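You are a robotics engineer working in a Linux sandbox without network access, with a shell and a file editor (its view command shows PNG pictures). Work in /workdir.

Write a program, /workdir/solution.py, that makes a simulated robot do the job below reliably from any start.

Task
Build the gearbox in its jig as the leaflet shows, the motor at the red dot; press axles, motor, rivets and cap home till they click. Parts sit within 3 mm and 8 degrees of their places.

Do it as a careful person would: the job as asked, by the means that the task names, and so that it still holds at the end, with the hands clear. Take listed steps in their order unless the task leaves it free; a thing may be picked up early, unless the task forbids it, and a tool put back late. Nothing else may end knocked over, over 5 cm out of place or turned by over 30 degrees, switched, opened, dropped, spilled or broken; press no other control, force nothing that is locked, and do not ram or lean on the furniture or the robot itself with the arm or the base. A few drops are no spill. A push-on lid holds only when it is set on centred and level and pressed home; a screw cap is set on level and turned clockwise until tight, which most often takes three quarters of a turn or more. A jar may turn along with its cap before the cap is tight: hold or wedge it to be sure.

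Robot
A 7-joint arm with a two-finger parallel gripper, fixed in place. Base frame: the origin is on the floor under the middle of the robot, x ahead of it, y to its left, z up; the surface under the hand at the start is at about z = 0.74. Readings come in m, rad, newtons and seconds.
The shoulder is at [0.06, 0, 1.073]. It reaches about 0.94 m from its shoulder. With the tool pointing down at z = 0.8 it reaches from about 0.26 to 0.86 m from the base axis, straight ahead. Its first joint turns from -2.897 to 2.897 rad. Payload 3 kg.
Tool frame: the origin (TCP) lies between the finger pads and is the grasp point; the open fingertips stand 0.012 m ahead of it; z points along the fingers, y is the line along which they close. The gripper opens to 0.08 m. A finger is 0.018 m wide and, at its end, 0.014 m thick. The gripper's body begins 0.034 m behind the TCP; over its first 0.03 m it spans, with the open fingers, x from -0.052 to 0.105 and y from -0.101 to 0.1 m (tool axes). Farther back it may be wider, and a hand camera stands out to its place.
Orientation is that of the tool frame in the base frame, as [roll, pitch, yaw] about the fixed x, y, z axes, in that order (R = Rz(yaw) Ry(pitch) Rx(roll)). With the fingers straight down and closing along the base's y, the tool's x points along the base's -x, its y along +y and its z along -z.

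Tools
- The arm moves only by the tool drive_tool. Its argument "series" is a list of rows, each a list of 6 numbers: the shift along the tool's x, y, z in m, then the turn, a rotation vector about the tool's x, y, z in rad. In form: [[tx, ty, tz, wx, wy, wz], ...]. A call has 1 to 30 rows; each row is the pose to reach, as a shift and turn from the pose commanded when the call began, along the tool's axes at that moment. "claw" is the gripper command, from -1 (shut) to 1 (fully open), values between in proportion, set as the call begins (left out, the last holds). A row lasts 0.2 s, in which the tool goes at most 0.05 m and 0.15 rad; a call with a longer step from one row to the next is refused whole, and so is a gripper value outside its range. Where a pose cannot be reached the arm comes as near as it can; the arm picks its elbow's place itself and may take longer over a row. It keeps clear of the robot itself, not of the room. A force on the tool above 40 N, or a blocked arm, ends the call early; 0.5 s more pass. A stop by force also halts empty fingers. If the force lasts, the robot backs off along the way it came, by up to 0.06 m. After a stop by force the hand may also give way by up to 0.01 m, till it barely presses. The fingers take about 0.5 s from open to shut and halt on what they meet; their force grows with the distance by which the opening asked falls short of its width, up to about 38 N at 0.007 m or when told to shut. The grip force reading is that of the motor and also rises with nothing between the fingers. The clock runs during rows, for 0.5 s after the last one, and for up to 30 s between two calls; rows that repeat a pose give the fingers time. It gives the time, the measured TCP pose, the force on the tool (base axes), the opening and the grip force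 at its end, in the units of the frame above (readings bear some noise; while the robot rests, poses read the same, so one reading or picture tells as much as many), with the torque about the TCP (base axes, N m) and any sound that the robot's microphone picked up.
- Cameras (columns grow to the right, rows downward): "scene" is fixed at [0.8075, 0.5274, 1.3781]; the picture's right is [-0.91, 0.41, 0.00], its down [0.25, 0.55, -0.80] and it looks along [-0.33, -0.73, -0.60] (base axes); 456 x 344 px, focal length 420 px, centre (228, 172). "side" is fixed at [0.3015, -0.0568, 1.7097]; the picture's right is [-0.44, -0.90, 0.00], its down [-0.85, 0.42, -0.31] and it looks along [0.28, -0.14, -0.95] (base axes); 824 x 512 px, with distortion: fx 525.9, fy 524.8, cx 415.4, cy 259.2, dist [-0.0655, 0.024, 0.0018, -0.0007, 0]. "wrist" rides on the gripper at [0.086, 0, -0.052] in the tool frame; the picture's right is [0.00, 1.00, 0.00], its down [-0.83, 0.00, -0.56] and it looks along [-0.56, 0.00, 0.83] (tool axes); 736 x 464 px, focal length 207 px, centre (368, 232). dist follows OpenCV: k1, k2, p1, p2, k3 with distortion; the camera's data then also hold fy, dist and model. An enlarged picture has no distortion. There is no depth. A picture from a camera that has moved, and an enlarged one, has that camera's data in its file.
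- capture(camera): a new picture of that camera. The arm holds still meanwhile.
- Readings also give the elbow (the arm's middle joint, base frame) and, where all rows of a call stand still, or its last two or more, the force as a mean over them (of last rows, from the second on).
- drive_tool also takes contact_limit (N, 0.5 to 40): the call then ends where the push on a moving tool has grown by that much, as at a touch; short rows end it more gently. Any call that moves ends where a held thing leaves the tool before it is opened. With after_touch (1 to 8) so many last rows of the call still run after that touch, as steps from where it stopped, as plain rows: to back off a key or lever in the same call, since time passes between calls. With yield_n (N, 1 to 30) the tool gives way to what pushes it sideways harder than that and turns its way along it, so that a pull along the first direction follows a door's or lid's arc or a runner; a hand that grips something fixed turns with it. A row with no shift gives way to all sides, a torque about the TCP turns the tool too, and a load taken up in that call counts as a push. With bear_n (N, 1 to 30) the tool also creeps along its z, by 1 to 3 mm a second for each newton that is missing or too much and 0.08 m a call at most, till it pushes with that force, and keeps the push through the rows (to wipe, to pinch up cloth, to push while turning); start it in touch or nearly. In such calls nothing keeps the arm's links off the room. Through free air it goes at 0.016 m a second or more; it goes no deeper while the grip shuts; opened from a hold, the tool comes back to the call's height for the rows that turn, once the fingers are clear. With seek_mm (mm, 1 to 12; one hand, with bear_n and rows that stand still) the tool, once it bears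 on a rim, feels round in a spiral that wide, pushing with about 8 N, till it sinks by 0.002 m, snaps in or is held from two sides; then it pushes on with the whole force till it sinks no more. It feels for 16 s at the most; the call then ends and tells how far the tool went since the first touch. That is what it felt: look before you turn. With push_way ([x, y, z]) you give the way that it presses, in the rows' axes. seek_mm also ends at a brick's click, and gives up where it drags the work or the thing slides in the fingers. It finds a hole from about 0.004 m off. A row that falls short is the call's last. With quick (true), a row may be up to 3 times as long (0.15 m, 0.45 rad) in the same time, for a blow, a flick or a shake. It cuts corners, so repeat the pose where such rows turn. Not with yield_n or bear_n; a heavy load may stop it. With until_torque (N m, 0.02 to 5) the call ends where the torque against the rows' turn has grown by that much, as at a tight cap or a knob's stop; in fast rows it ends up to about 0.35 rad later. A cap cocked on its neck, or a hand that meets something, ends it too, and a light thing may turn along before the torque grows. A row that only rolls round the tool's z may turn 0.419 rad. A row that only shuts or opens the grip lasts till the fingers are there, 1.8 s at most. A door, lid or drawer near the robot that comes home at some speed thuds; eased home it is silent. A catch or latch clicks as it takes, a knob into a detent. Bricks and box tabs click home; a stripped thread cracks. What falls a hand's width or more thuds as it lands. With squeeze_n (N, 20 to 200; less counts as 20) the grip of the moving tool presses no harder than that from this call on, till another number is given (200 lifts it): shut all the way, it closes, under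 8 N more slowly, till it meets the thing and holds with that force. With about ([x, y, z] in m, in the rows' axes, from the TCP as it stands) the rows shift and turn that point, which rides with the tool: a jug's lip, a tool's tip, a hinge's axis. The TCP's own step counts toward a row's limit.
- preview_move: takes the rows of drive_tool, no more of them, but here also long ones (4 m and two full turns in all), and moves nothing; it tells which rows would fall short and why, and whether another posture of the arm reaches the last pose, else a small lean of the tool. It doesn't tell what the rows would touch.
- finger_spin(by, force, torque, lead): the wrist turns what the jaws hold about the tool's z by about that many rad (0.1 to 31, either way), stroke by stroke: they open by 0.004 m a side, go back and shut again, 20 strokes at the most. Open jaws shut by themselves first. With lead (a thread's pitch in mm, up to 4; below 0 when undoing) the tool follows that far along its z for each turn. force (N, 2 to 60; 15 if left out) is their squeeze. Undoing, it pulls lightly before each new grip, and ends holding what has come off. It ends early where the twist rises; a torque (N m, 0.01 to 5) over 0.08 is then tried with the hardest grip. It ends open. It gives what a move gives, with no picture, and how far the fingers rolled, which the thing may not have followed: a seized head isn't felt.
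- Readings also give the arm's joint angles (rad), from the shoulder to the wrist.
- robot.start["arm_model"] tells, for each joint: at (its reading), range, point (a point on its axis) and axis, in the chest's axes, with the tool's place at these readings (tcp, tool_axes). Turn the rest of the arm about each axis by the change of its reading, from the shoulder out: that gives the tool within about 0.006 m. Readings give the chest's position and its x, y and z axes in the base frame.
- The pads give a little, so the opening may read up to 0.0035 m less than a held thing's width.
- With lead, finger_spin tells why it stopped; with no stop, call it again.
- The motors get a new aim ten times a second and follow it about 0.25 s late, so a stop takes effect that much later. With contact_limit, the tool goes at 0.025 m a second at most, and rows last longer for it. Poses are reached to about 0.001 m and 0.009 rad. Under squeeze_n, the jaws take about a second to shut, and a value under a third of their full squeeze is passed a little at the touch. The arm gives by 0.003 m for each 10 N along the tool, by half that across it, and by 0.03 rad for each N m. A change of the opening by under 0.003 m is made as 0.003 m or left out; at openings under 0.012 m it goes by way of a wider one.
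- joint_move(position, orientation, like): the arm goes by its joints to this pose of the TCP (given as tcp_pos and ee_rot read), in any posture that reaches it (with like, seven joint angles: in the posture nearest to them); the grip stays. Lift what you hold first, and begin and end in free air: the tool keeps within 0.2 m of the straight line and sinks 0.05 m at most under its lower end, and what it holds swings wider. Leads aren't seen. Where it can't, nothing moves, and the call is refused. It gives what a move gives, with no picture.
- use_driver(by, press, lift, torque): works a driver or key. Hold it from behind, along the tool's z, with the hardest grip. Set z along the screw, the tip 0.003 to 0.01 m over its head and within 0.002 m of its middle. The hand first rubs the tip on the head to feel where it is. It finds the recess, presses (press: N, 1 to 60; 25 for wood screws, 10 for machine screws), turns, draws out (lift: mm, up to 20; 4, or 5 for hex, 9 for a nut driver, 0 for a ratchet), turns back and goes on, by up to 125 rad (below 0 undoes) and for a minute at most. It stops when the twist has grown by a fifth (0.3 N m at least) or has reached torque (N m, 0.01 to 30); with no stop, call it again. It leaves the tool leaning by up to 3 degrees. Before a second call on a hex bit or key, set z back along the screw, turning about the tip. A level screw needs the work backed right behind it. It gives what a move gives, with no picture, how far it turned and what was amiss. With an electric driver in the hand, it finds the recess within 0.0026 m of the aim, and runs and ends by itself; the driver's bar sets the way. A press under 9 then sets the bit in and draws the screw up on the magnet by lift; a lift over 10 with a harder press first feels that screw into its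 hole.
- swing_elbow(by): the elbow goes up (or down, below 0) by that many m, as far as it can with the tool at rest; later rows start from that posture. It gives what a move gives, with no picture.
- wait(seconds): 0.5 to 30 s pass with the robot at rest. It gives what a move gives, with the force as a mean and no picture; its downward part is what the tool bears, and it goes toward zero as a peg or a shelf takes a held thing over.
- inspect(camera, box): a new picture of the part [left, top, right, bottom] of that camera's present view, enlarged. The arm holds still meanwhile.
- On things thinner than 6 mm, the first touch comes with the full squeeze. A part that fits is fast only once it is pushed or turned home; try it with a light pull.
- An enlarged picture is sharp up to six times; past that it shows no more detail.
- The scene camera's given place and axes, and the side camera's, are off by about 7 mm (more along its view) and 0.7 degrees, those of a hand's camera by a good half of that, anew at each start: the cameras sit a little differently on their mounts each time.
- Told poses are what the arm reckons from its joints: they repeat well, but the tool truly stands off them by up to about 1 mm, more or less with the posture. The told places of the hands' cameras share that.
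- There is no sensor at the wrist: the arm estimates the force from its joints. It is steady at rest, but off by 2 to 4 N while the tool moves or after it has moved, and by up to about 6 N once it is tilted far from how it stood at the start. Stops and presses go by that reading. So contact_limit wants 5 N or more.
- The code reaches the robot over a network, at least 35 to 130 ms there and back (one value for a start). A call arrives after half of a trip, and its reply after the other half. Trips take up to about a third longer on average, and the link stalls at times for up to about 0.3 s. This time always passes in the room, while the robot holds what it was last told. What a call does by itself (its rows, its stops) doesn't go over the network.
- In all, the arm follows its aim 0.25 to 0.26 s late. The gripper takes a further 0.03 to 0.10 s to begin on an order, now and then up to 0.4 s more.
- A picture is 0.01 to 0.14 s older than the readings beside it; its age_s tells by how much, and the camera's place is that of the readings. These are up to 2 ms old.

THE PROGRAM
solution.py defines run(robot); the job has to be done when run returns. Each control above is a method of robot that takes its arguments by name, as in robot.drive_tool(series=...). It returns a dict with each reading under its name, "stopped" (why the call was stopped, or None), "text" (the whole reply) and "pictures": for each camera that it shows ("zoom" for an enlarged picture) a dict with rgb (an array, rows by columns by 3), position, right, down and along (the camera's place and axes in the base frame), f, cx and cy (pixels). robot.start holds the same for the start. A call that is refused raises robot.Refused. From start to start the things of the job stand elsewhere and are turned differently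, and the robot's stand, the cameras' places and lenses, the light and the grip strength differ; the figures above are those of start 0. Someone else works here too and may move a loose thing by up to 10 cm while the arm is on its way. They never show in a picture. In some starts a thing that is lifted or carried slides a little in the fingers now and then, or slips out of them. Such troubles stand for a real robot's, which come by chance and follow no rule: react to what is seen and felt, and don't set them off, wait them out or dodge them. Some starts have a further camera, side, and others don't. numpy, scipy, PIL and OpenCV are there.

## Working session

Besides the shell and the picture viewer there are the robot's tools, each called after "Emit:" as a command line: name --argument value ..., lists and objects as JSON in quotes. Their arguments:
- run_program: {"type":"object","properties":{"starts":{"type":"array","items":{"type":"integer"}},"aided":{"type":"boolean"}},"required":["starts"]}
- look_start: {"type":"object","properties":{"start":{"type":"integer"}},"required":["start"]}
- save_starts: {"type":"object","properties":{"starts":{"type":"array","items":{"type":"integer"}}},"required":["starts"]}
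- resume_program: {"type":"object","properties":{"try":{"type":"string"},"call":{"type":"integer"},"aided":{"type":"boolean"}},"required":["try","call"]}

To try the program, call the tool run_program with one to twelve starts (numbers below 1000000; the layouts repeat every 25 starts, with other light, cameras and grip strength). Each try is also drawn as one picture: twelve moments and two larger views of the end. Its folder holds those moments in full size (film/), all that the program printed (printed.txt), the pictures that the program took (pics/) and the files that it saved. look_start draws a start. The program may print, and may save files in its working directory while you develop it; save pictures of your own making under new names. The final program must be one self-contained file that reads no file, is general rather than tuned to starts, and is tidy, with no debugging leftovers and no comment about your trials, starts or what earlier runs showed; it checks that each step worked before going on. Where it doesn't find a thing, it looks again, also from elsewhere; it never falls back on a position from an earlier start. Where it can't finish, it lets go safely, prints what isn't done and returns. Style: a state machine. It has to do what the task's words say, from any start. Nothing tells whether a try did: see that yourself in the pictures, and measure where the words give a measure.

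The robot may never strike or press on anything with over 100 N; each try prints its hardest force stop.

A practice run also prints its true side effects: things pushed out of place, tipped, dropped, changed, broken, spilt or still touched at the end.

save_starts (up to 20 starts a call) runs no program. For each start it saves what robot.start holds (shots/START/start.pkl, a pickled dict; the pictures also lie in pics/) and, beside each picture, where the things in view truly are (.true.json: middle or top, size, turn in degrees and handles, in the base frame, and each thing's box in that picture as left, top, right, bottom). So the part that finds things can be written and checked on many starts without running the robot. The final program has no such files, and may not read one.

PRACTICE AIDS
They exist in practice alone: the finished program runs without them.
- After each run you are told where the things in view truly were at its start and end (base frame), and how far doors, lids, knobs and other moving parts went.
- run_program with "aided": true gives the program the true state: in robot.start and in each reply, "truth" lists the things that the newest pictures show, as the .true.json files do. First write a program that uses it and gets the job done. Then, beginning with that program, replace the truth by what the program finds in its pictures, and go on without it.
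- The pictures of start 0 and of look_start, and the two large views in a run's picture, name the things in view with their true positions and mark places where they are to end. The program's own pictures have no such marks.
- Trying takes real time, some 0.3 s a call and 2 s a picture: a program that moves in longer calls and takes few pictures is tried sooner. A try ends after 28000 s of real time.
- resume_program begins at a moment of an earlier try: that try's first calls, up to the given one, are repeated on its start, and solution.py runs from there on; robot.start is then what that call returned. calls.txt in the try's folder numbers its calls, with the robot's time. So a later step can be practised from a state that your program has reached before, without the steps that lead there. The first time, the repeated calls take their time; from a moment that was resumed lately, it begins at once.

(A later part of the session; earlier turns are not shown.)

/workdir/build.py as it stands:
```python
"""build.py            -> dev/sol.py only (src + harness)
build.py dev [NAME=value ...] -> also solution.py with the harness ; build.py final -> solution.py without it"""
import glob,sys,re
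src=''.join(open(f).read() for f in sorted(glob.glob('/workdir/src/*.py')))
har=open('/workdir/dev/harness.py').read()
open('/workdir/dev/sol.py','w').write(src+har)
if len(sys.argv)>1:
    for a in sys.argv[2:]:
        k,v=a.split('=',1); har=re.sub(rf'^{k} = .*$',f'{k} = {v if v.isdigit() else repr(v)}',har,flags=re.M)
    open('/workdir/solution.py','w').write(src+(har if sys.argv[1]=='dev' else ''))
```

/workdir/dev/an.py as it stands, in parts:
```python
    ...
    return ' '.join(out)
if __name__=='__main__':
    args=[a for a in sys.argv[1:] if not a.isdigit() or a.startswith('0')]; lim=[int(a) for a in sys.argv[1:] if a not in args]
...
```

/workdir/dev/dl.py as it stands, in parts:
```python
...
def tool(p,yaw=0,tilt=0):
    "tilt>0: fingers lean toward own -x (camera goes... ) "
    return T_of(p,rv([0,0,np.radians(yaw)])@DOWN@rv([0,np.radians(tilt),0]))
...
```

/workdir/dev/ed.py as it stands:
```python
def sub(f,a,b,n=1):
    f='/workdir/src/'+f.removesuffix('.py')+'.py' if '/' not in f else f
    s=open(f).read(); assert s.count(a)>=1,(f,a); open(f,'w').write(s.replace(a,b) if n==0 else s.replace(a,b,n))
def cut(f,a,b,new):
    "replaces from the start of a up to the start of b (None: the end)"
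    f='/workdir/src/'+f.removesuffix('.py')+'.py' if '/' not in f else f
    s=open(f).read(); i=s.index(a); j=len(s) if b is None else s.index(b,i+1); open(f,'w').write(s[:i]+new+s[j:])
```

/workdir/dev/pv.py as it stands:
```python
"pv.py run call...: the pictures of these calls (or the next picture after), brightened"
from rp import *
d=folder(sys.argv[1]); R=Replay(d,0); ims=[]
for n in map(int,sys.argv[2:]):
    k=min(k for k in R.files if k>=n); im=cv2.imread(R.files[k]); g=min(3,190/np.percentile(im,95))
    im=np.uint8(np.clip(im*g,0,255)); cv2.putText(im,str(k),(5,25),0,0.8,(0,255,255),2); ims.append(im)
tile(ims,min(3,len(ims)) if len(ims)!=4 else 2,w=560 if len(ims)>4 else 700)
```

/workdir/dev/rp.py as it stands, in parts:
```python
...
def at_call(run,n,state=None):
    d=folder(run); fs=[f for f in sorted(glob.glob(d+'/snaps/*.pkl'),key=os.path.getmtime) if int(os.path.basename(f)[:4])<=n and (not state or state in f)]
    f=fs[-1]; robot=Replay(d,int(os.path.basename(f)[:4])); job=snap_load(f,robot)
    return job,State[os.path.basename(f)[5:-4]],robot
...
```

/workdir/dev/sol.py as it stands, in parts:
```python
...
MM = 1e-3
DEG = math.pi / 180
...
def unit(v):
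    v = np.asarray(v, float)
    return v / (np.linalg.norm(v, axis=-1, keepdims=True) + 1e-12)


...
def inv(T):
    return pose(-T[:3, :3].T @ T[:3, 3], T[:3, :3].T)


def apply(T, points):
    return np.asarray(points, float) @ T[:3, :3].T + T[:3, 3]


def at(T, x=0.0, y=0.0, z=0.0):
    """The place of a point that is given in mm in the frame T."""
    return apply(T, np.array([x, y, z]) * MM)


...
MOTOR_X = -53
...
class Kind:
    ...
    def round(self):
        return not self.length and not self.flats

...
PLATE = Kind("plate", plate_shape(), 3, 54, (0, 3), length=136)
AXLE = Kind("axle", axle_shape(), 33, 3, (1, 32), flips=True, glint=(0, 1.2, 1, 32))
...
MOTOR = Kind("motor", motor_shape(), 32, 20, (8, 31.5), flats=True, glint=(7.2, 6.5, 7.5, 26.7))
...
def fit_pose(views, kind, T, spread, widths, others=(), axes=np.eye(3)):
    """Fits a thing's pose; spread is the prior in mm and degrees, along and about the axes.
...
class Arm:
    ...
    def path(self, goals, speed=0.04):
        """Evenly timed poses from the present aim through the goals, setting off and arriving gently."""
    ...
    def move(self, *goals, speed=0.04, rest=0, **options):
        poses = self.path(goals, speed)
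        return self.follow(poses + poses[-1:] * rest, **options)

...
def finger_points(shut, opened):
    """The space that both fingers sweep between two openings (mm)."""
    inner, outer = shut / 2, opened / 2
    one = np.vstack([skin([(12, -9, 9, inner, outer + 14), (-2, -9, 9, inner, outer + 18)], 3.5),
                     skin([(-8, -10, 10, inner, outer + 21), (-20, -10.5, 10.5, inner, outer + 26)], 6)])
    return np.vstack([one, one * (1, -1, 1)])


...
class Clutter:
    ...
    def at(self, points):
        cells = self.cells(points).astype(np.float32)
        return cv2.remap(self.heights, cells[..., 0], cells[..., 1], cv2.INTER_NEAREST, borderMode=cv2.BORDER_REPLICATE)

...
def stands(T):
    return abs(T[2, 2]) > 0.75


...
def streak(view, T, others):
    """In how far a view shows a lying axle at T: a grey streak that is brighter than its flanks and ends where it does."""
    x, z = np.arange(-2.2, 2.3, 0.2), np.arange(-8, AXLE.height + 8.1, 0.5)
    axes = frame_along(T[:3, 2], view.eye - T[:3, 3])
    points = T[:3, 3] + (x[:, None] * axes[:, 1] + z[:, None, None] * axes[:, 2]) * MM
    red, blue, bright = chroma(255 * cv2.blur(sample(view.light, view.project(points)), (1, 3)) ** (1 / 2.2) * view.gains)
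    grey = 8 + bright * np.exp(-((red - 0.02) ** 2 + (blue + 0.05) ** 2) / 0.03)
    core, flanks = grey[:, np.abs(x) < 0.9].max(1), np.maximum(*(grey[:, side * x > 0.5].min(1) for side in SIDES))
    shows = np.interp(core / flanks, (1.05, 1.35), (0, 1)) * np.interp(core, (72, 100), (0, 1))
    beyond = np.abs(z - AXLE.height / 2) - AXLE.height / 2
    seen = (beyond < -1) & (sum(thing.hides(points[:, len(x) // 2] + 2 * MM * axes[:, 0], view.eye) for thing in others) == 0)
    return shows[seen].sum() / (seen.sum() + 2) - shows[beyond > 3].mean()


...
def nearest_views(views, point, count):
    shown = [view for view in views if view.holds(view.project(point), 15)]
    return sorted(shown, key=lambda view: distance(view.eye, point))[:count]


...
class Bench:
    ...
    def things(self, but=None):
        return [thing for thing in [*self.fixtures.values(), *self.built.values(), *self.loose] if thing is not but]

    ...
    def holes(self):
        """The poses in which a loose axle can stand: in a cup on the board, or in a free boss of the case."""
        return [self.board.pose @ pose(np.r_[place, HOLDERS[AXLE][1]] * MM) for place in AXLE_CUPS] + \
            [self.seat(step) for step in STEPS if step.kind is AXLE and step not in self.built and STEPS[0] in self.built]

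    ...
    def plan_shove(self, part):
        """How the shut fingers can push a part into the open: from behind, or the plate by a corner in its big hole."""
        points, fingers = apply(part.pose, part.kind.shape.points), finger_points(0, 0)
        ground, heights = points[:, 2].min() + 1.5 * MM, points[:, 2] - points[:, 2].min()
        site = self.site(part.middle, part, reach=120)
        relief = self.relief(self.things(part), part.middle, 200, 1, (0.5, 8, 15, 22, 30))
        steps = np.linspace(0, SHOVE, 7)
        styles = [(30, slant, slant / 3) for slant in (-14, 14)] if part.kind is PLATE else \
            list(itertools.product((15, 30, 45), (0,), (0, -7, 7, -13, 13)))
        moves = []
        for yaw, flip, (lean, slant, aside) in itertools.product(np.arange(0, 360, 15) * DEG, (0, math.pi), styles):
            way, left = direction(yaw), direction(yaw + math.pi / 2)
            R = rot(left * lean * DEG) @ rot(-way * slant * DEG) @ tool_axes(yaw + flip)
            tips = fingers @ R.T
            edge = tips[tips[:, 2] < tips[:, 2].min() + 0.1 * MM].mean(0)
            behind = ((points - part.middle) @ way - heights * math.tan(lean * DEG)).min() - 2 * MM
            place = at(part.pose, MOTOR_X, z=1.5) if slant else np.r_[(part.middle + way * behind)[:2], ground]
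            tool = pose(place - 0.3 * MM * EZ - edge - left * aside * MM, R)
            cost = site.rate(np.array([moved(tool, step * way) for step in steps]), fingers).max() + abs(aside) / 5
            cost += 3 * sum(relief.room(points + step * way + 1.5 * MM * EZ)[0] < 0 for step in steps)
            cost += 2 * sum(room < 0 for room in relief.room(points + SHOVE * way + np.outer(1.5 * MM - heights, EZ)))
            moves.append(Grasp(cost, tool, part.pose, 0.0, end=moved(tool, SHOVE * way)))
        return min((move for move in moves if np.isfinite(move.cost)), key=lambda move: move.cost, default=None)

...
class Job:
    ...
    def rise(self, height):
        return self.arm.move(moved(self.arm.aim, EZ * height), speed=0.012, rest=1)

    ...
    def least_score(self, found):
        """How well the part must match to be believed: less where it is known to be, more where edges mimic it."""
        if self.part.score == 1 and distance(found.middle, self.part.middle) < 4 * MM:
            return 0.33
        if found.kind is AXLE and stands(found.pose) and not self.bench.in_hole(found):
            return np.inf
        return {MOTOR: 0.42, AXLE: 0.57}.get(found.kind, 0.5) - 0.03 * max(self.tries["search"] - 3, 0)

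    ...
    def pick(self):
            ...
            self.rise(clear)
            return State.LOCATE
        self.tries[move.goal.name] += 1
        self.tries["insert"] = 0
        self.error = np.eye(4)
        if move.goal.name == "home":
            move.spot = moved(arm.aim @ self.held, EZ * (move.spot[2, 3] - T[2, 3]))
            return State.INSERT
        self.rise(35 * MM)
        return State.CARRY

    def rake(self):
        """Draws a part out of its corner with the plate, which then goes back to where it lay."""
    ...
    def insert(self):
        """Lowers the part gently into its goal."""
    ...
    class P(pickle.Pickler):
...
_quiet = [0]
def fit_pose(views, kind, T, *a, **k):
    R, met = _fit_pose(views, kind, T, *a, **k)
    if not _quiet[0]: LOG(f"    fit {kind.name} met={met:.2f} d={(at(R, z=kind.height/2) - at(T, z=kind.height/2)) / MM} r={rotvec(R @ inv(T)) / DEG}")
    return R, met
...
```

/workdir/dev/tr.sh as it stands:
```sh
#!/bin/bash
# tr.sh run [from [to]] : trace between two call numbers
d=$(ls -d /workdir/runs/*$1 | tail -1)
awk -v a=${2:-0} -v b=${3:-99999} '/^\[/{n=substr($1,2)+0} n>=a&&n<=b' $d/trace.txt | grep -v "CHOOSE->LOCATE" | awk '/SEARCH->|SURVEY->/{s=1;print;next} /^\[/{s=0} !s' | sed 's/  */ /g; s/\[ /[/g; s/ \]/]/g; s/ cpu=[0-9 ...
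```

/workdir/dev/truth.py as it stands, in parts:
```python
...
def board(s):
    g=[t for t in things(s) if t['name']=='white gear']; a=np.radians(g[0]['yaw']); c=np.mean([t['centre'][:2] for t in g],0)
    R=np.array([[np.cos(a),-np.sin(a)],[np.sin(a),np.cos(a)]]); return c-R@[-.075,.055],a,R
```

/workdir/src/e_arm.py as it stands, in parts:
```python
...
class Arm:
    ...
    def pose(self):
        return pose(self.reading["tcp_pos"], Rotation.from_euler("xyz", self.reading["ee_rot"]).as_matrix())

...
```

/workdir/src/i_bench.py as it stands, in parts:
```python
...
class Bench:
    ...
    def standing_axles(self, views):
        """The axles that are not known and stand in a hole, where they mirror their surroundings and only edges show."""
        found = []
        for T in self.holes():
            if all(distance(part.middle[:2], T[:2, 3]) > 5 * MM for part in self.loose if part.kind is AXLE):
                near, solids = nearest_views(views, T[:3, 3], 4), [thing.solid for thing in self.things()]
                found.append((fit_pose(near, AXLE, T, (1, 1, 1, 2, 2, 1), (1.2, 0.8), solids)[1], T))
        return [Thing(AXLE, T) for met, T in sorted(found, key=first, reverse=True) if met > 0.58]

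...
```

```bash
cd /workdir && cat > /tmp/e1.py <<'E'
import sys; sys.path.insert(0,'/workdir/dev')
from ed import *
sub('h_find','''shows[seen].sum() / (seen.sum() + 2) -''','''shows[seen].sum() / max(seen.sum(), len(z) / 2) -''')
sub('j_job','''{MOTOR: 0.42, AXLE: 0.57}.get(found.kind, 0.5)''','''{MOTOR: 0.42, AXLE: 0.57 if stands(found.pose) else 0.63}.get(found.kind, 0.5)''')
E
python /tmp/e1.py && python build.py; cd dev; cat > t118.py <<'E'
"standing axles in the first surveys"
from dims import *
import multiprocessing as mp
def one(d):
    run=os.path.basename(d)
    try:
        f=sorted(glob.glob(d+'/snaps/*_CHOOSE.pkl'))[0]; n=int(os.path.basename(f)[:4])
        if n>40: return
        job,_,robot=at_call(run,n,'CHOOSE'); b=job.bench; vs=job.first_views
    except Exception as e: return run+repr(e)
    b.loose=[]; sol._quiet[0]+=1
    return run+' '+' '.join('%.2f'%fit_pose(nearest_views(vs,T[:3,3],4),AXLE,T,(1,1,1,2,2,1),(1.2,0.8),[t.solid for t in b.things()])[1] for T in b.holes())
if __name__=='__main__':
    with mp.Pool(2) as P: print('; '.join(r[4:] for r in P.map(one,sorted(glob.glob('/workdir/runs/04*')+glob.glob('/workdir/runs/05*')+glob.glob('/workdir/runs/03[3-9]*'))) if r))
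E
OMP_NUM_THREADS=1 python t118.py; cd ..; python dev/an.py 050_start512 840 1000 | cut -c1-700;
```

```text
start15 0.80 0.78 0.74 0.74; start18 0.74 0.76 0.75 0.74; start22 0.76 0.75 0.75 0.72; start23 0.74 0.70 0.71 0.69; start24 0.79 0.75 0.73 0.70; start7 0.76 0.71 0.74 0.76; start0 0.76 0.78 0.76 0.72; start1 0.75 0.77 0.74 0.70; start15 0.75 0.78 0.74 0.74; start2 0.69 0.70 0.71 0.74; start23 0.74 0.68 0.77 0.71; start24 0.79 0.75 0.73 0.70; start23IndexError('list index out of range'); start1 0.77 0.77 0.74 0.71; start18 0.77 0.76 0.74 0.71; start19 0.83 0.77 0.77 0.77; start23 0.75 0.69 0.72 0.69; start24 0.78 0.73 0.71 0.70; start7 0.77 0.77 0.75 0.73; start203 0.74 0.72 0.71 0.69; start204 0.78 0.79 0.76 0.76; start205 0.73 0.78 0.70 0.75; start206FileNotFoundError(2, 'No such file or directory'); start208 0.73 0.73 0.74 0.71; start209 0.79 0.78 0.78 0.80; start210FileNotFoundError(2, 'No such file or directory'); start211 0.75 0.74 0.74 0.76; start204IndexError('list index out of range'); start204IndexError('list index out of range'); start306 0.72 0.76 0.73 0.73; start310FileNotFoundError(2, 'No such file or directory'); start312 0.81 0.78 0.79 0.78; start313 0.81 0.78 0.75 0.81; start314 0.79 0.80 0.80 0.77; start316 0.75 0.81 0.82 0.75; start301 0.77 0.78 0.72 0.77; start304 0.73 0.73 0.73 0.69; start309 0.70 0.71 0.70 0.67; start310 0.72 0.71 0.70 0.70; start315 0.79 0.75 0.75 0.81; start317 0.83 0.82 0.78 0.75; start320 0.79 0.78 0.74 0.76; start321 0.75 0.73 0.73 0.64; start307 0.79 0.79 0.78 0.78; start309 0.71 0.72 0.71 0.68; start310 0.72 0.76 0.70 0.66; start311 0.82 0.83 0.79 0.76; start317 0.83 0.82 0.78 0.75; start318 0.73 0.70 0.73 0.68; start319 0.76 0.76 0.74 0.78; start323 0.67 0.70 0.73 0.68; start400 0.78 0.82 0.80 0.81; start401 0.74 0.75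 0.66 0.65; start402 0.84 0.79 0.77 0.79; start403 0.71 0.72 0.70 0.71; start405 0.77 0.79 0.74 0.81; start408 0.79 0.81 0.78 0.75; start422 0.64 0.71 0.72 0.74; start424 0.80 0.80 0.76 0.79; start403IndexError('list index out of range'); start500 0.81 0.79 0.79 0.75; start501 0.73 0.77 0.72 0.74; start504 0.70 0.73 0.76 0.72; start506 0.83 0.83 0.81 0.79; start512 0.75 0.74 0.75 0.70; start514 0.77 0.77 0.78 0.74
== 050_start512 
857 plate: L857(.83 t21) noplan 
861 cap: L861(.91 t0) upright3.2,0/0 
876 plate: L876(.85 t21) shove2.8,33/33 SHOVE880>SEARCH SEARCH885 L906(.85 t21) shove2.8,33/33 SHOVE910>SEARCH SEARCH915 L936(.85 t21) shove2.8,33/33 SHOVE940>SEARCH SEARCH945 L963(.86 t20) shove2.8,33/33 SHOVE967>SEARCH SEARCH972 L993(.86 t21) shove2.8,33/33 SHOVE997>SEARCH
```

```bash
cd /workdir && sed -i 's/if met > 0.58\]/if met > 0.53]/' src/i_bench.py && python build.py && W=230 dev/tr.sh 050_start512 876 886; cd dev; grep -n "inspect" ../runs/050_start512/calls.txt | awk -F'[ :]' '$1>=876 && $1<=882' | cut -c1-30; python pv.py 050_start512 878 880
```

```text
[876] LOCATE->PLAN plate b=[-83.29 -90.62 11.02] t21 t=1530
 fit plate met=0.96 d=[-0.16 0.17 0.1] r=[-0.03 0.72 -0.05]
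 fit plate met=0.85 d=[0.18 -0.22 -0.13] r=[0.21 -0.85 0.11]
[880] PLAN->SHOVE plate b=[-83.29 -90.62 11.02] t21 goal=shove cost=2.8 w=0.0 rough=False tilt 33->33 lift=0.0 mid=[15.15 -68.54 -5.56] t=1530
[880] SHOVE->SEARCH plate b=[-83.29 -90.62 11.02] t21 t=1550
[885] SEARCH->CHOOSE plate b=[-83.29 -90.62 11.02] t21 roller[83 -12 10].97; cap[-428 -281 6]; rivet[156 -210 5]; rivet[225 -2 5]; rivet[-328 -246 11]; plate[-84 -90 11] fix=[-3.5 1.84 2.23][-0.19 0.64 -0.65] t=1580
878:878 1527.5 s inspect
880:880 1529.7 s inspect
```

View /workdir/m.png

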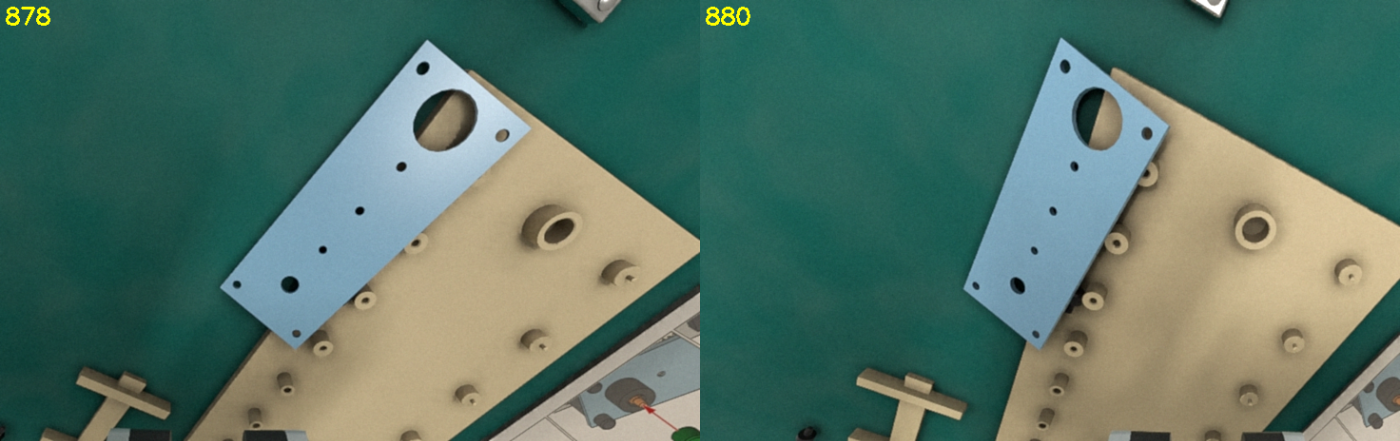

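```bash
cd /workdir && cat src/f_plan.py
```

```text
# ---------------------------------------------------------------- room for the hand

def skin(sections, spacing):
    """Points over a body whose sections across z are rectangles (z, x0, x1, y0, y1); the first one is its face."""
    sections = np.array(sections, float)
    points = []
    for i, (a, b) in enumerate(zip(sections, sections[1:])):
        for t in np.linspace(0, 1, math.ceil(abs(b[0] - a[0]) / (1.5 * spacing)) + 1)[min(i, 1):]:
            z, x0, x1, y0, y1 = a + t * (b - a)
            xs, ys = (np.linspace(lo, hi, math.ceil(abs(hi - lo) / spacing) + 1) for lo, hi in ((x0, x1), (y0, y1)))
            points += [(x, y, z) for x in xs for y in ys
                       if z == sections[0, 0] or x in (xs[0], xs[-1]) or y in (ys[0], ys[-1])]
    return np.array(points) * MM


def finger_points(shut, opened):
    """The space that both fingers sweep between two openings (mm)."""
    inner, outer = shut / 2, opened / 2
    one = np.vstack([skin([(12, -9, 9, inner, outer + 14), (-2, -9, 9, inner, outer + 18)], 3.5),
                     skin([(-8, -10, 10, inner, outer + 21), (-20, -10.5, 10.5, inner, outer + 26)], 6)])
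    return np.vstack([one, one * (1, -1, 1)])


BODY = np.vstack([
    skin([(-36, -20, 20, -98, 98), (-50, -22, 22, -102, 102)], 11),
    skin([(-70, -26, 26, -104, 104), (-126, -33, 33, -104, 104)], 26),
    skin([(-45, -52, -20, -19, 19), (-85, -52, -20, -19, 19)], 11),
    skin([(-49, 86, 93, -14, 14), (-59, 72, 105, -14, 14), (-72, 70, 111, -14, 14), (-90, 50, 100, -14, 14)], 11),
    *(circle(14) * 58 * MM - EZ * depth * MM for depth in range(120, 300, 35))])
SIGHT = np.linspace((25, 0, -8), (80, 0, -48), 10) * MM     # from the camera to the fingers


class Relief:
    """The height of everything round a place, widened by each of some margins."""

    def __init__(self, heights, origin, cell, margins):
        self.origin, self.cell = origin, cell
        self.maps = [cv2.dilate(heights, disc(margin * MM / cell)) for margin in margins]

    def room(self, points):
        """For each margin, by how much the rows of points stay above everything."""
        cells = ((points[..., :2] - self.origin) / self.cell + 0.5).astype(np.int32).clip(0, len(self.maps[0]) - 1)
        index = cells[..., 1] * len(self.maps[0]) + cells[..., 0]
        return [(points[..., 2] - heights.ravel()[index]).min(-1) for heights in self.maps]

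    def clearance(self, tools, points):
        """The same for points that ride on each of many poses of the tool."""
        return np.hstack([self.room(carried(tools[i:i + 64], points)) for i in range(0, len(tools), 64)])

    def skim(self, tools, load, floor):
        """A row of poses, raised or lowered to pass just over everything: a part that slips must not fall far."""
        points = carried(tools, load)
        room = np.minimum(self.room(points)[-1] - 11 * MM, points[..., 2].min(1) - floor - 25 * MM)
        room[[0, -1]] = np.minimum(room[[0, -1]], 0)
        apart = np.abs(np.subtract.outer(*[np.arange(len(tools))] * 2))
        heights = (tools[:, 2, 3] - room - np.maximum(apart - 1, 0) * 10 * MM).max(1)
        return [moved(T, EZ * (height - T[2, 3])) for T, height in zip(tools, heights)]


def carried(tools, points):
    return points.astype(np.float32) @ tools[:, :3, :3].transpose(0, 2, 1).astype(np.float32) + \
        tools[:, None, :3, 3].astype(np.float32)


@dataclass
class Site:
    """Rates poses of the tool near one place: how well the arm reaches them and how much room the hand has."""
    joints: Kinematics
    near: Relief
    far: Relief
    failed: list
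    most_tilt: float = 60 * DEG

    def reach(self, tools):
        keys = np.round(np.hstack([tools[:, :3, 3] / (8 * MM), tools[:, :3, 1:3].reshape(-1, 6) * 40]))
        _, chosen, back = np.unique(keys, axis=0, return_index=True, return_inverse=True)
        q, room = self.joints.solve(tools[chosen])
        cost = (np.maximum(0.35 - room, 0) / 0.25) ** 2 + (np.maximum(np.abs(q[:, 4]) - 1.7, 0) / 0.5) ** 2
        return np.where((room > 0.06) & (self.far.room(self.joints.wrist_skin(q))[0] > 0), cost, np.inf)[back.ravel()]

    def body(self, tools):
        tight, wide = self.far.clearance(tools, BODY)
        cost = 0.4 * (wide < 2.4 * MM) + 0.4 * np.maximum(1 - tight / (8 * MM), 0)
        cost += 1.5 * (self.far.clearance(tools, SIGHT)[0] < 0)
        return np.where(tight > 2.4 * MM, cost, np.inf)

    def fingers(self, tools, points):
        rooms = self.near.clearance(tools, points) < 0.6 * MM
        return np.where(rooms[0], np.inf, 0.8 * rooms[1] + 0.3 * rooms[2])

    def aloft(self, tools, points):
        return np.where(self.far.clearance(tools, points)[1] > 10 * MM, 0.0, np.inf)

    def rate(self, tools, points, aloft=False):
        shape = tools.shape[:-2]
        tools = tools.reshape(-1, 4, 4)
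        tilt = np.arccos(np.clip(-tools[:, 2, 2], -1, 1))
        bearing = self.joints.bearing(tools[:, :3, 3])
        turned = 1 + tools[:, 0, 0] * np.cos(bearing) + tools[:, 1, 0] * np.sin(bearing)
        cost = np.where(tilt < self.most_tilt, 0.6 * (tilt / (30 * DEG)) ** 2 + 0.12 * turned, np.inf)
        for T in self.failed:
            near = np.linalg.norm(tools[:, :3, 3] - T[:3, 3], axis=1) < 0.045
            cost += 2.5 * near * ((tools[:, :3, :3] * T[:3, :3]).sum((1, 2)) > 1 + 2 * math.cos(20 * DEG))
        for test in (self.reach, self.body, lambda rows: (self.aloft if aloft else self.fingers)(rows, points)):
            left = np.isfinite(cost)
            if left.any():
                cost[left] += test(tools[left])
        return cost.reshape(shape)


# ---------------------------------------------------------------- grasps

OPENING = 6.0           # by how many mm the fingers stand wider than a part
LEANS = np.array([0, 4, 8, 12, 16, 20, 25, 30, 34, 38, 42, 45, 48, 50, 52]) * DEG
RISES = np.r_[-4, -2, 0.8, 1.6, 2.6, 4, 5.5, 7, 8.5, 10, 11.2, 12.5, 14:28:2, 27.5]  # of the fingertips over a part's underside, in mm
PAD_CORNERS = np.array([(x, 0, z) for x in (-9, 9) for z in (12, -6)]) * MM


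@dataclass
class Grasp:
    cost: float
    tool: np.ndarray        # where the tool takes the part
    part: np.ndarray        # the part's pose at that moment
    width: float
    rough: bool = False         # good only to move the part to a free spot
    goal: object = None
    spot: np.ndarray = None     # the part's pose when it is let go, or set down to rake
    end: np.ndarray = None      # its pose when it has raked; the tool's when it has shoved

    def lift(self, kind):
        """How far above the goal's seat the part is let go, whichever end of it is up."""
        return at(self.spot, z=kind.height / 2)[2] - at(self.goal.seat, z=kind.height / 2)[2]


def tilt_of(T):
    return angle_between(T[:3, 2], EZ)


def spins(centre, count):
    """Turns about the upright line through a point."""
    return np.array([pose(centre) @ flat_pose(0, 0, 0, a) @ pose(-centre) for a in np.arange(count) * 2 * math.pi / count])


def settled(kind, T, within=5):
    """A part's pose, stood plumb where it is so within some degrees; a round one with its y level."""
    middle, axis = at(T, z=kind.height / 2), T[:3, 2]
    if abs(axis[2]) > math.cos(within * DEG) and not kind.length:
        axis = EZ * np.sign(axis[2])
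    return pose(middle - axis * kind.height / 2 * MM, frame_along(axis, -EZ if kind.round else T[:3, 0]))


def lies_thin(kind, T):
    """Whether the fingers have to touch the ground to get hold of a part."""
    return kind is AXLE and abs(T[2, 2]) < 0.2


def sections(kind, T):
    """By what a part may be held: a white gear by its pinion unless that is down, by its wheel unless it lies flat."""
    if kind is not GEAR or T[2, 2] > 0.8:
        return [kind]
    return [WHEEL] if T[2, 2] < -0.7 else [GEAR, WHEEL]


def closings(kind, T):
    """The ways to close on a part: direction, width, the points that the pads may meet, their weight, a cost."""
    zs = np.arange(kind.band[0] + 0.25, kind.band[1], 0.5)
    line = np.outer(zs, EZ) * MM
    share = 0.5 / min(9.0, kind.band[1] - kind.band[0])
    plumb = abs(T[2, 2]) > math.cos(5 * DEG)
    if kind.length:
        strip = np.vstack([line + EX * x * MM for x in np.arange(-kind.length / 2, kind.length / 2, 2)])
        ways = [(T[:3, 1], kind.width, strip, share / 8, 0.0)]
    elif kind is MOTOR and plumb:
        ways = [(T[:3, :3] @ direction(a * DEG), 20, line, share, c) for a, c in ((90, 0.0), (65, 0.4), (115, 0.4))]
        ways.append((T[:3, 0], 14.5, line, share, 0.2))
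    elif kind is MOTOR:
        across = unit(np.cross(EZ, T[:3, 2]))
        ways = [(across, 20, line, share, 0.0) if abs(across @ T[:3, 1]) > 0.75 else (T[:3, 0], 14.5, line, share, 0.3)]
    elif lies_thin(kind, T):
        ways = [(T[:3, 1], kind.width, line - 1.2 * MM * EX, 4 * share, 0.0)]
    else:
        ways = [(T[:3, 1], kind.width, line, share, 0.0)]
    if abs(T[2, 2]) < 0.35 and not kind.length and not kind.shelf and kind is not AXLE:
        face = np.vstack([circle(12) * r * MM for r in (0.6, 1.4)]) + EZ * kind.height / 2 * MM
        ways.append((T[:3, 2], kind.height, face, 1 / 24, 1.5))
    if kind.round and plumb:
        return ways
    return [(side * way[0], *way[1:]) for way in ways for side in SIDES]


def grip_costs(kind, T, R, places, patch, weight, least):
    """How poorly the pads hold a part with the tool turned by R at each place; infinite where they meet too little."""
    seen = (patch @ R - (places @ R)[:, None]) / MM
    inside = np.minimum(np.minimum(9 - np.abs(seen[..., 0]), 12 - seen[..., 2]), seen[..., 2] + 6)
    cover = np.clip(inside / 2, 0, 1) * weight
    share = cover.sum(1)
    contact = (cover[:, None] @ seen)[:, 0] / np.maximum(share, 1e-9)[:, None]
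    cost = 3 * (1 - np.minimum(share, 1)) ** 2 + 0.3 * (contact[:, 0] / 6) ** 2 + 0.2 * ((contact[:, 2] - 6) / 6) ** 2
    good = (share > least) & (places @ R[:, 2] - (apply(T, kind.shape.corners) @ R[:, 2]).min() < 31 * MM)
    if kind.shelf:
        good &= (places - T[:3, 3]) @ T[:3, 2] + (PAD_CORNERS @ R.T @ T[:3, 2]).min() > (kind.shelf + 0.6) * MM
    return np.where(good, cost, np.inf)


def holds(kind, T, closing, patch, weight, least=0.25):
    """Poses of the tool that close along one direction on a part, and the cost of each for its grip."""
    patch = apply(T, patch)
    middle = patch.mean(0)
    base = frame_along(np.cross(np.cross(closing, -EZ), closing), np.cross(closing, -EZ))
    ahead, down = base[:, 0], base[:, 2]
    lowest = (apply(T, kind.shape.corners) @ down).max()
    if kind.shelf and T[2, 2] > 0.99:
        lowest = at(T, z=kind.shelf) @ down
    span = np.abs((patch - middle) @ ahead).max() / MM
    shifts = np.arange(-60, 61, 10.0) if kind.length else np.arange(-24, 24.1, 1.5)
    shifts = shifts[np.abs(shifts) < span + (0 if kind.length else 7)]
    offsets = np.array([ahead * shift - down * rise for shift, rise in itertools.product(shifts, RISES)]) * MM
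    tools, costs = [], []
    for lean in np.r_[-LEANS[:0:-1], LEANS]:
        R = base @ rot(EY * lean)
        centre = R @ np.array([-5.5 * np.sin(2 * lean), 0, 7]) * MM
        depth = lowest - (PAD_CORNERS @ R.T @ down).max() - middle @ down
        tools.append(np.tile(pose(middle - ahead * (centre @ ahead) + down * depth, R), (len(offsets), 1, 1)))
        tools[-1][:, :3, 3] += offsets
        costs.append(grip_costs(kind, T, R, tools[-1][:, :3, 3], patch, weight, least))
    tools, cost = np.concatenate(tools), np.concatenate(costs)
    if kind.length:
        cost += (((tools[:, :3, 3] - middle) @ ahead) / (40 * MM)) ** 2
    return tools[np.isfinite(cost)], cost[np.isfinite(cost)]


def ways_to_take(kind, T, site):
    """For each way of closing, the holds that have room, cheapest first."""
    T = settled(kind, T)
    turns = spins(T[:3, 3], 24 if kind.round and abs(T[2, 2]) > 0.9999 else 1)
    for section in sections(kind, T):
        for closing, width, patch, weight, extra in closings(section, T):
            tools, cost = holds(section, T, closing, patch, weight)
            if len(tools):
                rated = site.rate(turns @ tools[:, None], finger_points(width, width + OPENING))
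                cost = cost + extra + rated.min(1) + (closing[2] / 0.2) ** 2
                best = rated.argmin(1)
                order = [i for i in np.argsort(cost) if np.isfinite(cost[i])]
                yield [Grasp(cost[i], turns[best[i]] @ tools[i], turns[best[i]] @ T, width) for i in order]


def rough_ways(kind, T, site, slant):
    """Holds that leave the part's pose in the hand in doubt: the case by a post, a small part askew.

    The line along which the fingers close rises by slant (degrees), which gets the hand into a corner.
    """
    if kind is CASE and not slant:
        for place in POSTS:
            for grasps in ways_to_take(POST, T @ pose(np.r_[place, 0] * MM), site):
                yield [Grasp(g.cost, g.tool, T, g.width, True) for g in grasps]
    elif not kind.length and (slant or tilt_of(T) > 5 * DEG):
        kind = kind if tilt_of(T) < 5 * DEG else replace(kind, shelf=0)
        corners = apply(T, kind.shape.corners)
        corners = corners[kind.shape.corners[:, 2] > kind.shelf * MM] if kind.shelf else corners
        for angle in np.arange(0, 360, 15) * DEG:
            closing = unit(direction(angle) + EZ * math.tan(slant * DEG))
            across = corners @ closing
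            centre = at(T, z=kind.height / 2)
            centre[2] = max(centre[2], corners[:, 2].max() - 5 * MM) if slant else centre[2]
            centre += closing * ((across.max() + across.min()) / 2 - centre @ closing)
            patch = apply(inv(T), centre + np.array(list(itertools.product((-1, 1), repeat=3))) * MM)
            tools, cost = holds(kind, T, closing, patch, 1 / 8, 0.8)
            width = np.ptp(across) / MM
            if len(tools):
                cost = cost + site.rate(tools, finger_points(width, width + OPENING))
                yield [Grasp(cost[i], tools[i], T, width, True) for i in np.argsort(cost) if np.isfinite(cost[i])]


def cheapest_move(ways, goal, site, best=None):
    """The grasp, and the pose among a goal's, that together cost least, or else the best so far."""
    for grasps in ways:
        for start in range(0, len(grasps), 40):
            batch = grasps[start:start + 40]
            if best and batch[0].cost + goal.costs.min() >= best.cost:
                break
            width = batch[0].width
            in_part = np.array([inv(g.part) @ g.tool for g in batch])
            fingers = finger_points(width, width + OPENING - 2)
            cost = site.rate(goal.poses @ in_part[:, None], fingers) + goal.costs
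            if goal.ends is not None:
                cost += site.rate(goal.ends @ in_part[:, None], fingers)
            cost += np.array([g.cost for g in batch])[:, None]
            i, j = np.unravel_index(cost.argmin(), cost.shape)
            if cost[i, j] < (best.cost if best else np.inf):
                end = None if goal.ends is None else goal.ends[j]
                best = replace(batch[i], cost=cost[i, j], goal=goal, spot=goal.poses[j], end=end)
    return best
```

```bash
cd /workdir/dev && cat > t119.py <<'E'
from dims import *
job,st,robot=at_call('050_start512',880,'SHOVE'); m=job.move; p=job.part; B=inv(job.bench.board.pose)
print('tool',np.round(apply(B,m.tool[:3,3])/MM,1),'end',np.round(apply(B,m.end[:3,3])/MM,1)); print(np.round((B@m.tool)[:3,:3],2))
print('hole',np.round(apply(B,at(p.pose,MOTOR_X,z=1.5))/MM,1)); print(np.round(apply(B@p.pose,p.kind.shape.corners)/MM,1))
for k in range(881,887):
    nm,kw,r=robot.log[k]
    if nm=='drive_tool':
        T=pose(r['tcp_pos'],Rotation.from_euler('xyz',r['ee_rot']).as_matrix()); tips=apply(B@T,finger_points(0,0))/MM
        print(k,len(kw['series']),kw.get('contact_limit'),r['stopped'],np.round(apply(B,r['tcp_pos'])/MM,1),r['force'],r['finger_gap'],np.round(tips[tips[:,2].argmin()],1))
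E
python t119.py; sed -n 1,226p ../src/e_arm.py | sed -n 85,226p
```

```text
tool [-151.1  -83.1   28.3] end [-151.1 -143.1   28.3]
[[ 0.   -0.97 -0.24]
 [-0.87 -0.12  0.49]
 [-0.5   0.21 -0.84]]
hole [-135.8  -83.4   11.1]
[[-154.  -105.8    0.2]
 [ -19.3 -124.4    0. ]
 [ -12.4  -74.4   19.1]
 [-147.1  -55.8   19.2]
 [-154.2 -106.9    3. ]
 [ -19.5 -125.5    2.8]
 [ -12.5  -75.4   21.9]
 [-147.3  -56.8   22. ]]
881 18 None None [-151.   -83.1   63.3] [0.5, 1.5, 1.0] 0.0 [-140.3  -83.5   45.8]
882 24 6 None [-150.7  -82.8   28.3] [0.1, -0.2, 3.4] 0.0 [-140.   -83.2   10.8]
883 30 10 None [-151.2 -140.8   27.9] [0.8, 0.4, 1.1] 0.0 [-140.5 -141.2   10.4]
884 1 10 None [-151.5 -142.8   28.3] [1.1, -0.4, 1.4] 0.0 [-140.8 -143.2   10.8]
885 6 None None [-151.6 -143.2   62.7] [1.1, 0.0, -0.1] 0.0 [-140.9 -143.6   45.2]
886 13 None None [-273.9 -351.8  199.5] [1.5, -1.3, -0.6] 0.0 [-290.4 -354.   187.5]
class Arm:
    """Moves the tool through poses in the base frame and keeps track of the pose that it aims at."""

    def __init__(self, robot):
        self.robot = robot
        self.joints = Kinematics(robot.start)
        self.reading = robot.start
        self.aim = self.pose
        self.doubt = 1.0        # the aim's variance as a share of one reading's
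        self.asked = self.gap   # the opening that was last asked for
        self.clicked = False    # whether a part has snapped in since this was last cleared
        self.popped = False     # whether a part has come out of its snap since then
        self.blocked = False    # whether the last call ended with a link of the arm against something

    @property
    def pose(self):
        return pose(self.reading["tcp_pos"], Rotation.from_euler("xyz", self.reading["ee_rot"]).as_matrix())

    @property
    def gap(self):
        return self.reading["finger_gap"]

    def drive(self, poses, gap=None, loaded=False, **options):
        """One call through the poses; tells why it was stopped, if it was."""
        steps = [inv(self.aim) @ T for T in poses]
        if gap is not None:
            self.asked = gap
            options["claw"] = float(np.clip(gap / 0.04 - 1, -1, 1))
        self.reading = self.robot.drive_tool(series=[[*S[:3, 3], *rotvec(S)] for S in steps], **options)
        for sound in re.findall("snap|click|pop", str(self.reading.get("heard"))):
            self.popped |= sound == "pop" and not self.clicked
            self.clicked = sound != "pop"
        stopped, now = self.reading["stopped"], self.pose
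        self.blocked = "blocked" in str(stopped)
        pressed = loaded or "contact_limit" in options
        self.doubt += (distance(self.aim[:3, 3], poses[-1][:3, 3]) / 0.22) ** 2
        if not stopped and not pressed and self.off(poses[-1]) > 1:
            stopped = "fell short"
        if stopped:
            self.aim, self.doubt = now, 2.0
        elif pressed:
            self.aim = poses[-1]
        else:
            share = self.doubt / (self.doubt + 1)
            error = np.r_[now[:3, 3] - poses[-1][:3, 3], rotvec(now @ inv(poses[-1]))]
            self.aim, self.doubt = nudged(poses[-1], share * error), share + 0.03
        return stopped

    def off(self, T):
        """How far the tool stands from a pose, as a share of what is usual at most."""
        now = self.pose
        return max(distance(now[:3, 3], T[:3, 3]) / (3 * MM), np.linalg.norm(rotvec(now @ inv(T))) / (1.5 * DEG))

    def follow(self, poses, **options):
        poses = [T for a, b in zip([self.aim, *poses], poses) for T in line_between(a, b, 0.045)]
        while poses:
            turned = np.cumsum([np.linalg.norm(rotvec(inv(a) @ b)) for a, b in zip([self.aim] + poses, poses)])
            count = min(30, int((turned < 2.8).sum()))
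            stopped = self.drive(poses[:count], **options)
            if stopped:
                return stopped
            poses = line_between(self.aim, poses[count], 0.045) + poses[count + 1:] if poses[count:] else []
        return None

    def path(self, goals, speed=0.04):
        """Evenly timed poses from the present aim through the goals, setting off and arriving gently."""
        stations = [self.aim, *goals]
        q = self.joints.solve(stations)[0]
        q[0] = self.reading["joint angles"]
        knots = []
        for T, angles in zip(stations, q):
            yaw, lean = yaw_and_lean(T)
            unwound = angles[0] + angles[2] - angles[6]
            offset = T[:3, 3] - self.joints.shoulder
            knots.append([math.hypot(*offset[:2]), self.joints.bearing(T[:3, 3]), offset[2],
                          unwound + wrap(yaw - unwound), *lean[:2]])
        knots = np.array(knots)
        change = np.diff(knots, axis=0)
        shift = np.hypot(np.hypot(change[:, 0], change[:, 2]), change[:, 1] * np.maximum(knots[1:, 0], knots[:-1, 0]))
        turn = np.abs(change[:, 3]) + np.linalg.norm(change[:, 4:], axis=1)
        rows = np.maximum(np.maximum(shift / speed, turn / 0.135), 1e-3)
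        times = np.r_[0, np.cumsum(rows)]
        count = math.ceil(times[-1])
        even = np.linspace(0, times[-1], count + 1)
        eased = np.convolve(np.r_[0, even, times[-1], times[-1]], [0.25, 0.5, 0.25], "valid")
        poses = []
        for t in eased:
            reach, bearing, height, yaw, *lean = (np.interp(t, times, column) for column in knots.T)
            poses.append(pose(self.joints.shoulder + reach * direction(bearing) + height * EZ, tool_axes(yaw, (*lean, 0))))
        return poses

    def move(self, *goals, speed=0.04, rest=0, **options):
        poses = self.path(goals, speed)
        return self.follow(poses + poses[-1:] * rest, **options)

    def creep(self, goal, limit=8.0, step=1.0 * MM):
        """Goes straight to a pose in short rows; stops at a touch."""
        return self.follow(line_between(self.aim, goal, step), contact_limit=limit)

    @property
    def contorted(self):
        """Whether the elbow has swung far out or the wrist has flipped over."""
        q = self.reading["joint angles"]
        return abs(q[2]) > 1.1 or q[5] < 0.05 and abs(q[4]) > 1.1

    @property
    def wrist_bend(self):
        """The turn of the tool that would straighten a wrist which is bent backward."""
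        q = np.array([self.reading["joint angles"]])
        return self.joints.forward(q)[3][0, 5] * max(-q[0, 5], 0.0)

    def unwind(self, T):
        """Goes to a pose by the joints, into the usual posture. Tells whether it could."""
        try:
            self.reading = self.robot.joint_move(position=T[:3, 3].tolist(), like=self.joints.solve([T])[0][0].tolist(),
                                                 orientation=Rotation.from_matrix(T[:3, :3]).as_euler("xyz").tolist())
        except self.robot.Refused:
            return False
        self.aim, self.doubt = self.pose, 2.0
        return not self.reading["stopped"]

    def press(self, force, travel):
        """Presses down till it clicks, has gone so far or bears with the force; then takes the load off.

        Under a load the tool gives way upward and outward, so the aim goes down and inward.
        """
        start, top, unloaded = self.aim, self.pose[2, 3], self.reading["force"][2]
        inward = -direction(self.joints.bearing(start[:3, 3]))
        depth = sunk = 0.0
        for _ in range(9):
            missing = force - (self.reading["force"][2] - unloaded)
            if missing < 1.5 or self.clicked or sunk > travel:
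                break
            depths = depth + min(0.35 * missing, 4.0) * MM * np.array([0.3, 0.65, 1, 1])
            if self.drive([moved(start, 0.25 * (d - sunk) * inward - d * EZ) for d in depths], loaded=True):
                return top - self.pose[2, 3]
            depth, sunk = depths[-1], top - self.pose[2, 3]
        self.drive([moved(start, -sunk * EZ)] * 2, loaded=True)
        return sunk

    def grip(self, gap):
        return self.drive([self.aim], gap=gap, loaded=True)
```

```bash
cd /workdir && cat > /tmp/e1.py <<'E'
import sys; sys.path.insert(0,'/workdir/dev')
from ed import *
sub('i_bench','''            behind = ((points - part.middle) @ way - heights * math.tan(lean * DEG)).min() - 2 * MM
            place = at(part.pose, MOTOR_X, z=1.5) if slant else np.r_[(part.middle + way * behind)[:2], ground]
''','''            if part.kind is PLATE:
                to_rim = unit(np.cross(left, part.pose[:3, 2]) * part.pose[2, 2]) * 11.6 * MM
                place = at(part.pose, MOTOR_X, z=1.5) + to_rim * (0.3, 0.3, 1 if to_rim[2] < 0 else 0.3)
            else:
                behind = ((points - part.middle) @ way - heights * math.tan(lean * DEG)).min() - 2 * MM
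                place = np.r_[(part.middle + way * behind)[:2], ground]
''')
sub('j_job','''        self.rise(35 * MM)
        self.mislaid[part.kind] = part.middle
''','''        self.rise(35 * MM)
        self.bench.failed.append(move.tool)
        self.mislaid[part.kind] = part.middle
''')
E
python /tmp/e1.py && python build.py && cd dev && cat > t119.py <<'E'
from dims import *
job,st,robot=at_call('050_start512',880,'PLAN'); p=job.part; B=inv(job.bench.board.pose)
for i in range(3):
    m=job.bench.plan_shove(p); tips=apply(B@m.tool,finger_points(0,0))/MM
    print(round(m.cost,1),'tip',np.round(tips[tips[:,2].argmin()],1),'way',np.round(B[:3,:3]@(m.end-m.tool)[:3,3]/MM,1)); job.bench.failed.append(m.tool)
E
python t119.py; cd ..;  python dev/an.py 050_start506 | cut -c1-380
```

```text
4.1 tip [-138.2  -88.6    7.5] way [ 30. -52.  -0.]
5.4 tip [-138.2  -88.6    7.5] way [ 30. -52.  -0.]
6.6 tip [-138.2  -88.6    7.5] way [ 30. -52.  -0.]
== 050_start506 
30 case: L30(.78 t0) seat0.2,4/4 CARRY41>SEARCH INJECT41 SEARCH46 L64(.74 t0) seat0.2,0/0 
84 axle: L84(.71 t0) seat0.0,0/0 P17 * L107(.73 t0) seat0.0,0/0 P16 * L130(.73 t0) seat0.0,0/0 P15 * L157(.73 t0) seat0.0,0/0 P16 * 
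183 white gear: L183(.83 t0) seat0.6,0/0 CARRY194>SEARCH INJECT194 SEARCH199 L217(.70 t0)>SEARCH SEARCH221 L239(.75 t0)>SEARCH SEARCH243 CARRY253>SEARCH INJECT253 SEARCH258 SEARCH288 
315 case: L315(.82 t18) seat3.5,18/0 pick319>LOCATE[met=0.78 row 18: the for gap=59.6] L325(.84 t18) seat3.8,18/4 
346 white gear: L346(.81 t0) seat0.6,0/0 CARRY357>SEARCH INJECT357 SEARCH362 L380(.72 t0)>SEARCH SEARCH384 L402(.70 t180) aside11.3,0/0 L417(.73 t180) upright15.7,52/51 L432(.15 t77)>SEARCH SEARCH443 L461(.81 t0) seat0.6,0/0 L481( t90)>SEARCH SEARCH481 L499(.61 t142) upright10.6,12/53 L514(.70 t180) aside11.2,0/0 CARRY525>SEARCH INJECT525 SEARCH530 L548(.74 t0) seat0.6,0/0 pick
862 output gear: L862(.80 t0) seat0.0,0/0 A874(h.78 d3.2 r3 g.76) 
885 motor: L885(.72 t90) lying9.5,0/0 L901(.75 t91) holder6.2,48/43 CARRY912>SEARCH INJECT912 SEARCH917 L935(.69 t91) lying14.9,1/1 L950(.75 t91) holder9.2,48/43 L968(.63 t0) seat0.8,0/0 C(0.2 1.2 0.3) home1.5,0/0 P15 * 
1005 red sleeve: L1005(.91 t0) seat0.1,4/4 CARRY1016>SEARCH INJECT1016 SEARCH1021 L1039(.84 t0) seat0.3,4/4 
1059 yellow sleeve: L1059(.89 t0) seat0.0,0/0 
1079 blue sleeve: L1079(.93 t0) seat0.2,0/0 CARRY1090>SEARCH INJECT1090 SEARCH1095 L1113(.91 t0) seat0.2,0/0 
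1133 roller: L1133(.78 t0) upright3.1,4/4 CARRY1144>SEARCH INJECT1144 SEARCH1149 
1167 rivet: L1167(.60 t60) lying13.1,8/22 pick1171>LOCATE[met=0.30 gap=15.2] L1173(.59 t69) lying14.9,45/24 pick1177>LOCATE[met=0.30 gap=16.0] L1186(.06 t69)>SEARCH SEARCH1191 L1213(.80 t90) noplan L1217(.82 t90) lying11.1,0/0 L1232(.80 t90) noplan L1236(.79 t90) noplan 
1240 plate: L1240(.90 t0) seat0.2,0/0 
1260 rivet: L1260(.80 t91) lying10.9,1/0 L1275(.79 t90) holder8.1,50/40 CARRY1286>SEARCH INJECT1286 SEARCH1291 L1312(.78 t89) lying14.1,0/1 L1328(.79 t90) seat8.8,48/42 C(0.1 1.4 0.2) home0.7,0/0 P20 * L1379(.81 t90) seat6.0,48/42 C(0.1 1.4 0.3) home0.7,0/0 P16 * L1414(.82 t89) seat5.8,50/39 C(0.0 1.3 0.1) home0.7,0/0 P16 * L1449(.77 t90) aside15.7,42/42 L1466(.76 t91) seat5.5,
1532 roller: L1532(.88 t0) seat0.4,8/8 pick1536>LOCATE[met=0.28 gap=26.4] L1539(0.01 t0)>SEARCH SEARCH1544 L1562(.86 t0) seat0.0,0/0 CARRY1573>SEARCH INJECT1573 SEARCH1578 L1596(.87 t0) seat0.1,8/8 
1616 cap: L1616(.94 t0) seat0.2,0/0 CARRY1627>SEARCH INJECT1627 SEARCH1632 L1650(.93 t0) seat0.2,0/0 P12 *
```

```bash
cd /workdir && W=170 dev/tr.sh 050_start506 194 256 | grep -v "^ *#" | head -40; python dev/an.py 050_start506 340 865 | fold -w 1500 | head -3
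```

```text
[194] CARRY->SEARCH white gear b=[-301.96 -96.47 60.05] t0 seat[4.76 38.22 0.36] t=326
 INJECT at 11/15
[199] SEARCH->CHOOSE white gear b=[-301.96 -96.47 60.05] t0 seat[4.76 38.22 0.36] plate[93 -137 11]; output gear[24 55 29].89; white gear[-25 55 18].71; white gear[-76 55
[217] LOCATE->SEARCH white gear b=[-263.28 -17.4 7.09] t0 t=361
 identify white gear score=0.70 d=[-0.7 0.43 1.11] tilt=0
[221] SEARCH->CHOOSE white gear b=[-263.28 -17.4 7.09] t0 plate[93 -137 11]; output gear[24 55 29].89; white gear[-25 55 18].71; white gear[-76 55 18].70; roller[124 72 1
[239] LOCATE->SEARCH white gear b=[-263.28 -18.71 9.72] t0 t=411
 identify white gear score=0.75 d=[0.31 0.04 -1.25] tilt=0
[243] SEARCH->EMPTY white gear b=[-263.28 -18.71 9.72] t0 plate[93 -137 11]; output gear[24 55 29].89; white gear[-25 55 18].71; white gear[-76 55 18].70; roller[124 72 1
[243] EMPTY->PICK case b=[-275.06 -100.09 25.09] t0 seat[0. 0. 0.] t=411
[243] PICK->CARRY case b=[-275.06 -100.09 25.09] t0 seat[0. 0. 0.] gap=53.6 t=447
 fit case met=0.85 d=[-0.07 0.55 -0.02] r=[0.03 0.08 -0.08]
[251] CARRY->POUR case b=[-275.06 -100.09 25.09] t0 seat[0. 0. 0.] t=453
[252] POUR->CARRY case b=[-275.06 -100.09 25.09] t0 seat[0. 0. 0.] t=455
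[253] CARRY->SEARCH case b=[-321.6 -141.42 124.28] t31 t=465
 INJECT at 17/28
== 050_start506 
346 white gear: L346(.81 t0) seat0.6,0/0 CARRY357>SEARCH INJECT357 SEARCH362 L380(.72 t0)>SEARCH SEARCH384 L402(.70 t180) aside11.3,0/0 L417(.73 t180) upright15.7,52/51 L432(.15 t77)>SEARCH SEARCH443 L461(.81 t0) seat0.6,0/0 L481( t90)>SEARCH SEARCH481 L499(.61 t142) upright10.6,12/53 L514(.70 t180) aside11.2,0/0 CARRY525>SEARCH INJECT525 SEARCH530 L548(.74 t0) seat0.6,0/0 pick552>LOCATE[met=0.74 gap=16.0] L560(.75 t0) seat0.6,0/0 pick564>LOCATE[met=0.74 gap=16.0] L572(.76 t0) seat0.6,0/0 pick576>LOCATE[met=0.73 gap=16.0] L584(.75 t0) seat0.6,0/0 pick588>LOCATE[met=0.73 gap=16.0] L596( t0)>SEARCH SEARCH596 L614(.71 t0) seat0.6,0/0 pick618>LOCATE[met=0.74 gap=16.0] L626(.75 t0) seat0.6,0/0 pick630>LOCATE[met=0.74 gap=16.0] L638(.75 t0) seat0.6,0/0 pick642>LOCATE[met=0.74 gap=16.0] L650(.74 t0) seat0.6,0/0 pick654>LOCATE[met=0.73 gap=16.0] L662( t0)>SEARCH SEARCH662 L683(.73 t0) seat0.6,0/0 pick687>LOCATE[met=0.74 gap=16.0] L695(.73 t0) seat0.6,0/0 pick699>LOCATE[met=0.74 gap=16.0] L707(.73 t0) seat0.6,0/0 pick711>LOCATE[met=0.74 gap=16.0] L719(.73 t0) seat0.6,0/0 pick723>LOCATE[met=0.74 row 1: the forc gap=16.0] L731( t0)>SEARCH SEARCH731 L749(.71 t180) aside17.2,0/0 L764(.73 t180)>SEARCH SEARCH768 L786(.74 t180) upright18.5,52/51 L801(.78 t18) seat1.0,20/2 L824( t90)>SEARCH SEARCH824 L842(.84 t0) seat0.6,0/0 
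862 output gear: L862(.80 t0)
```

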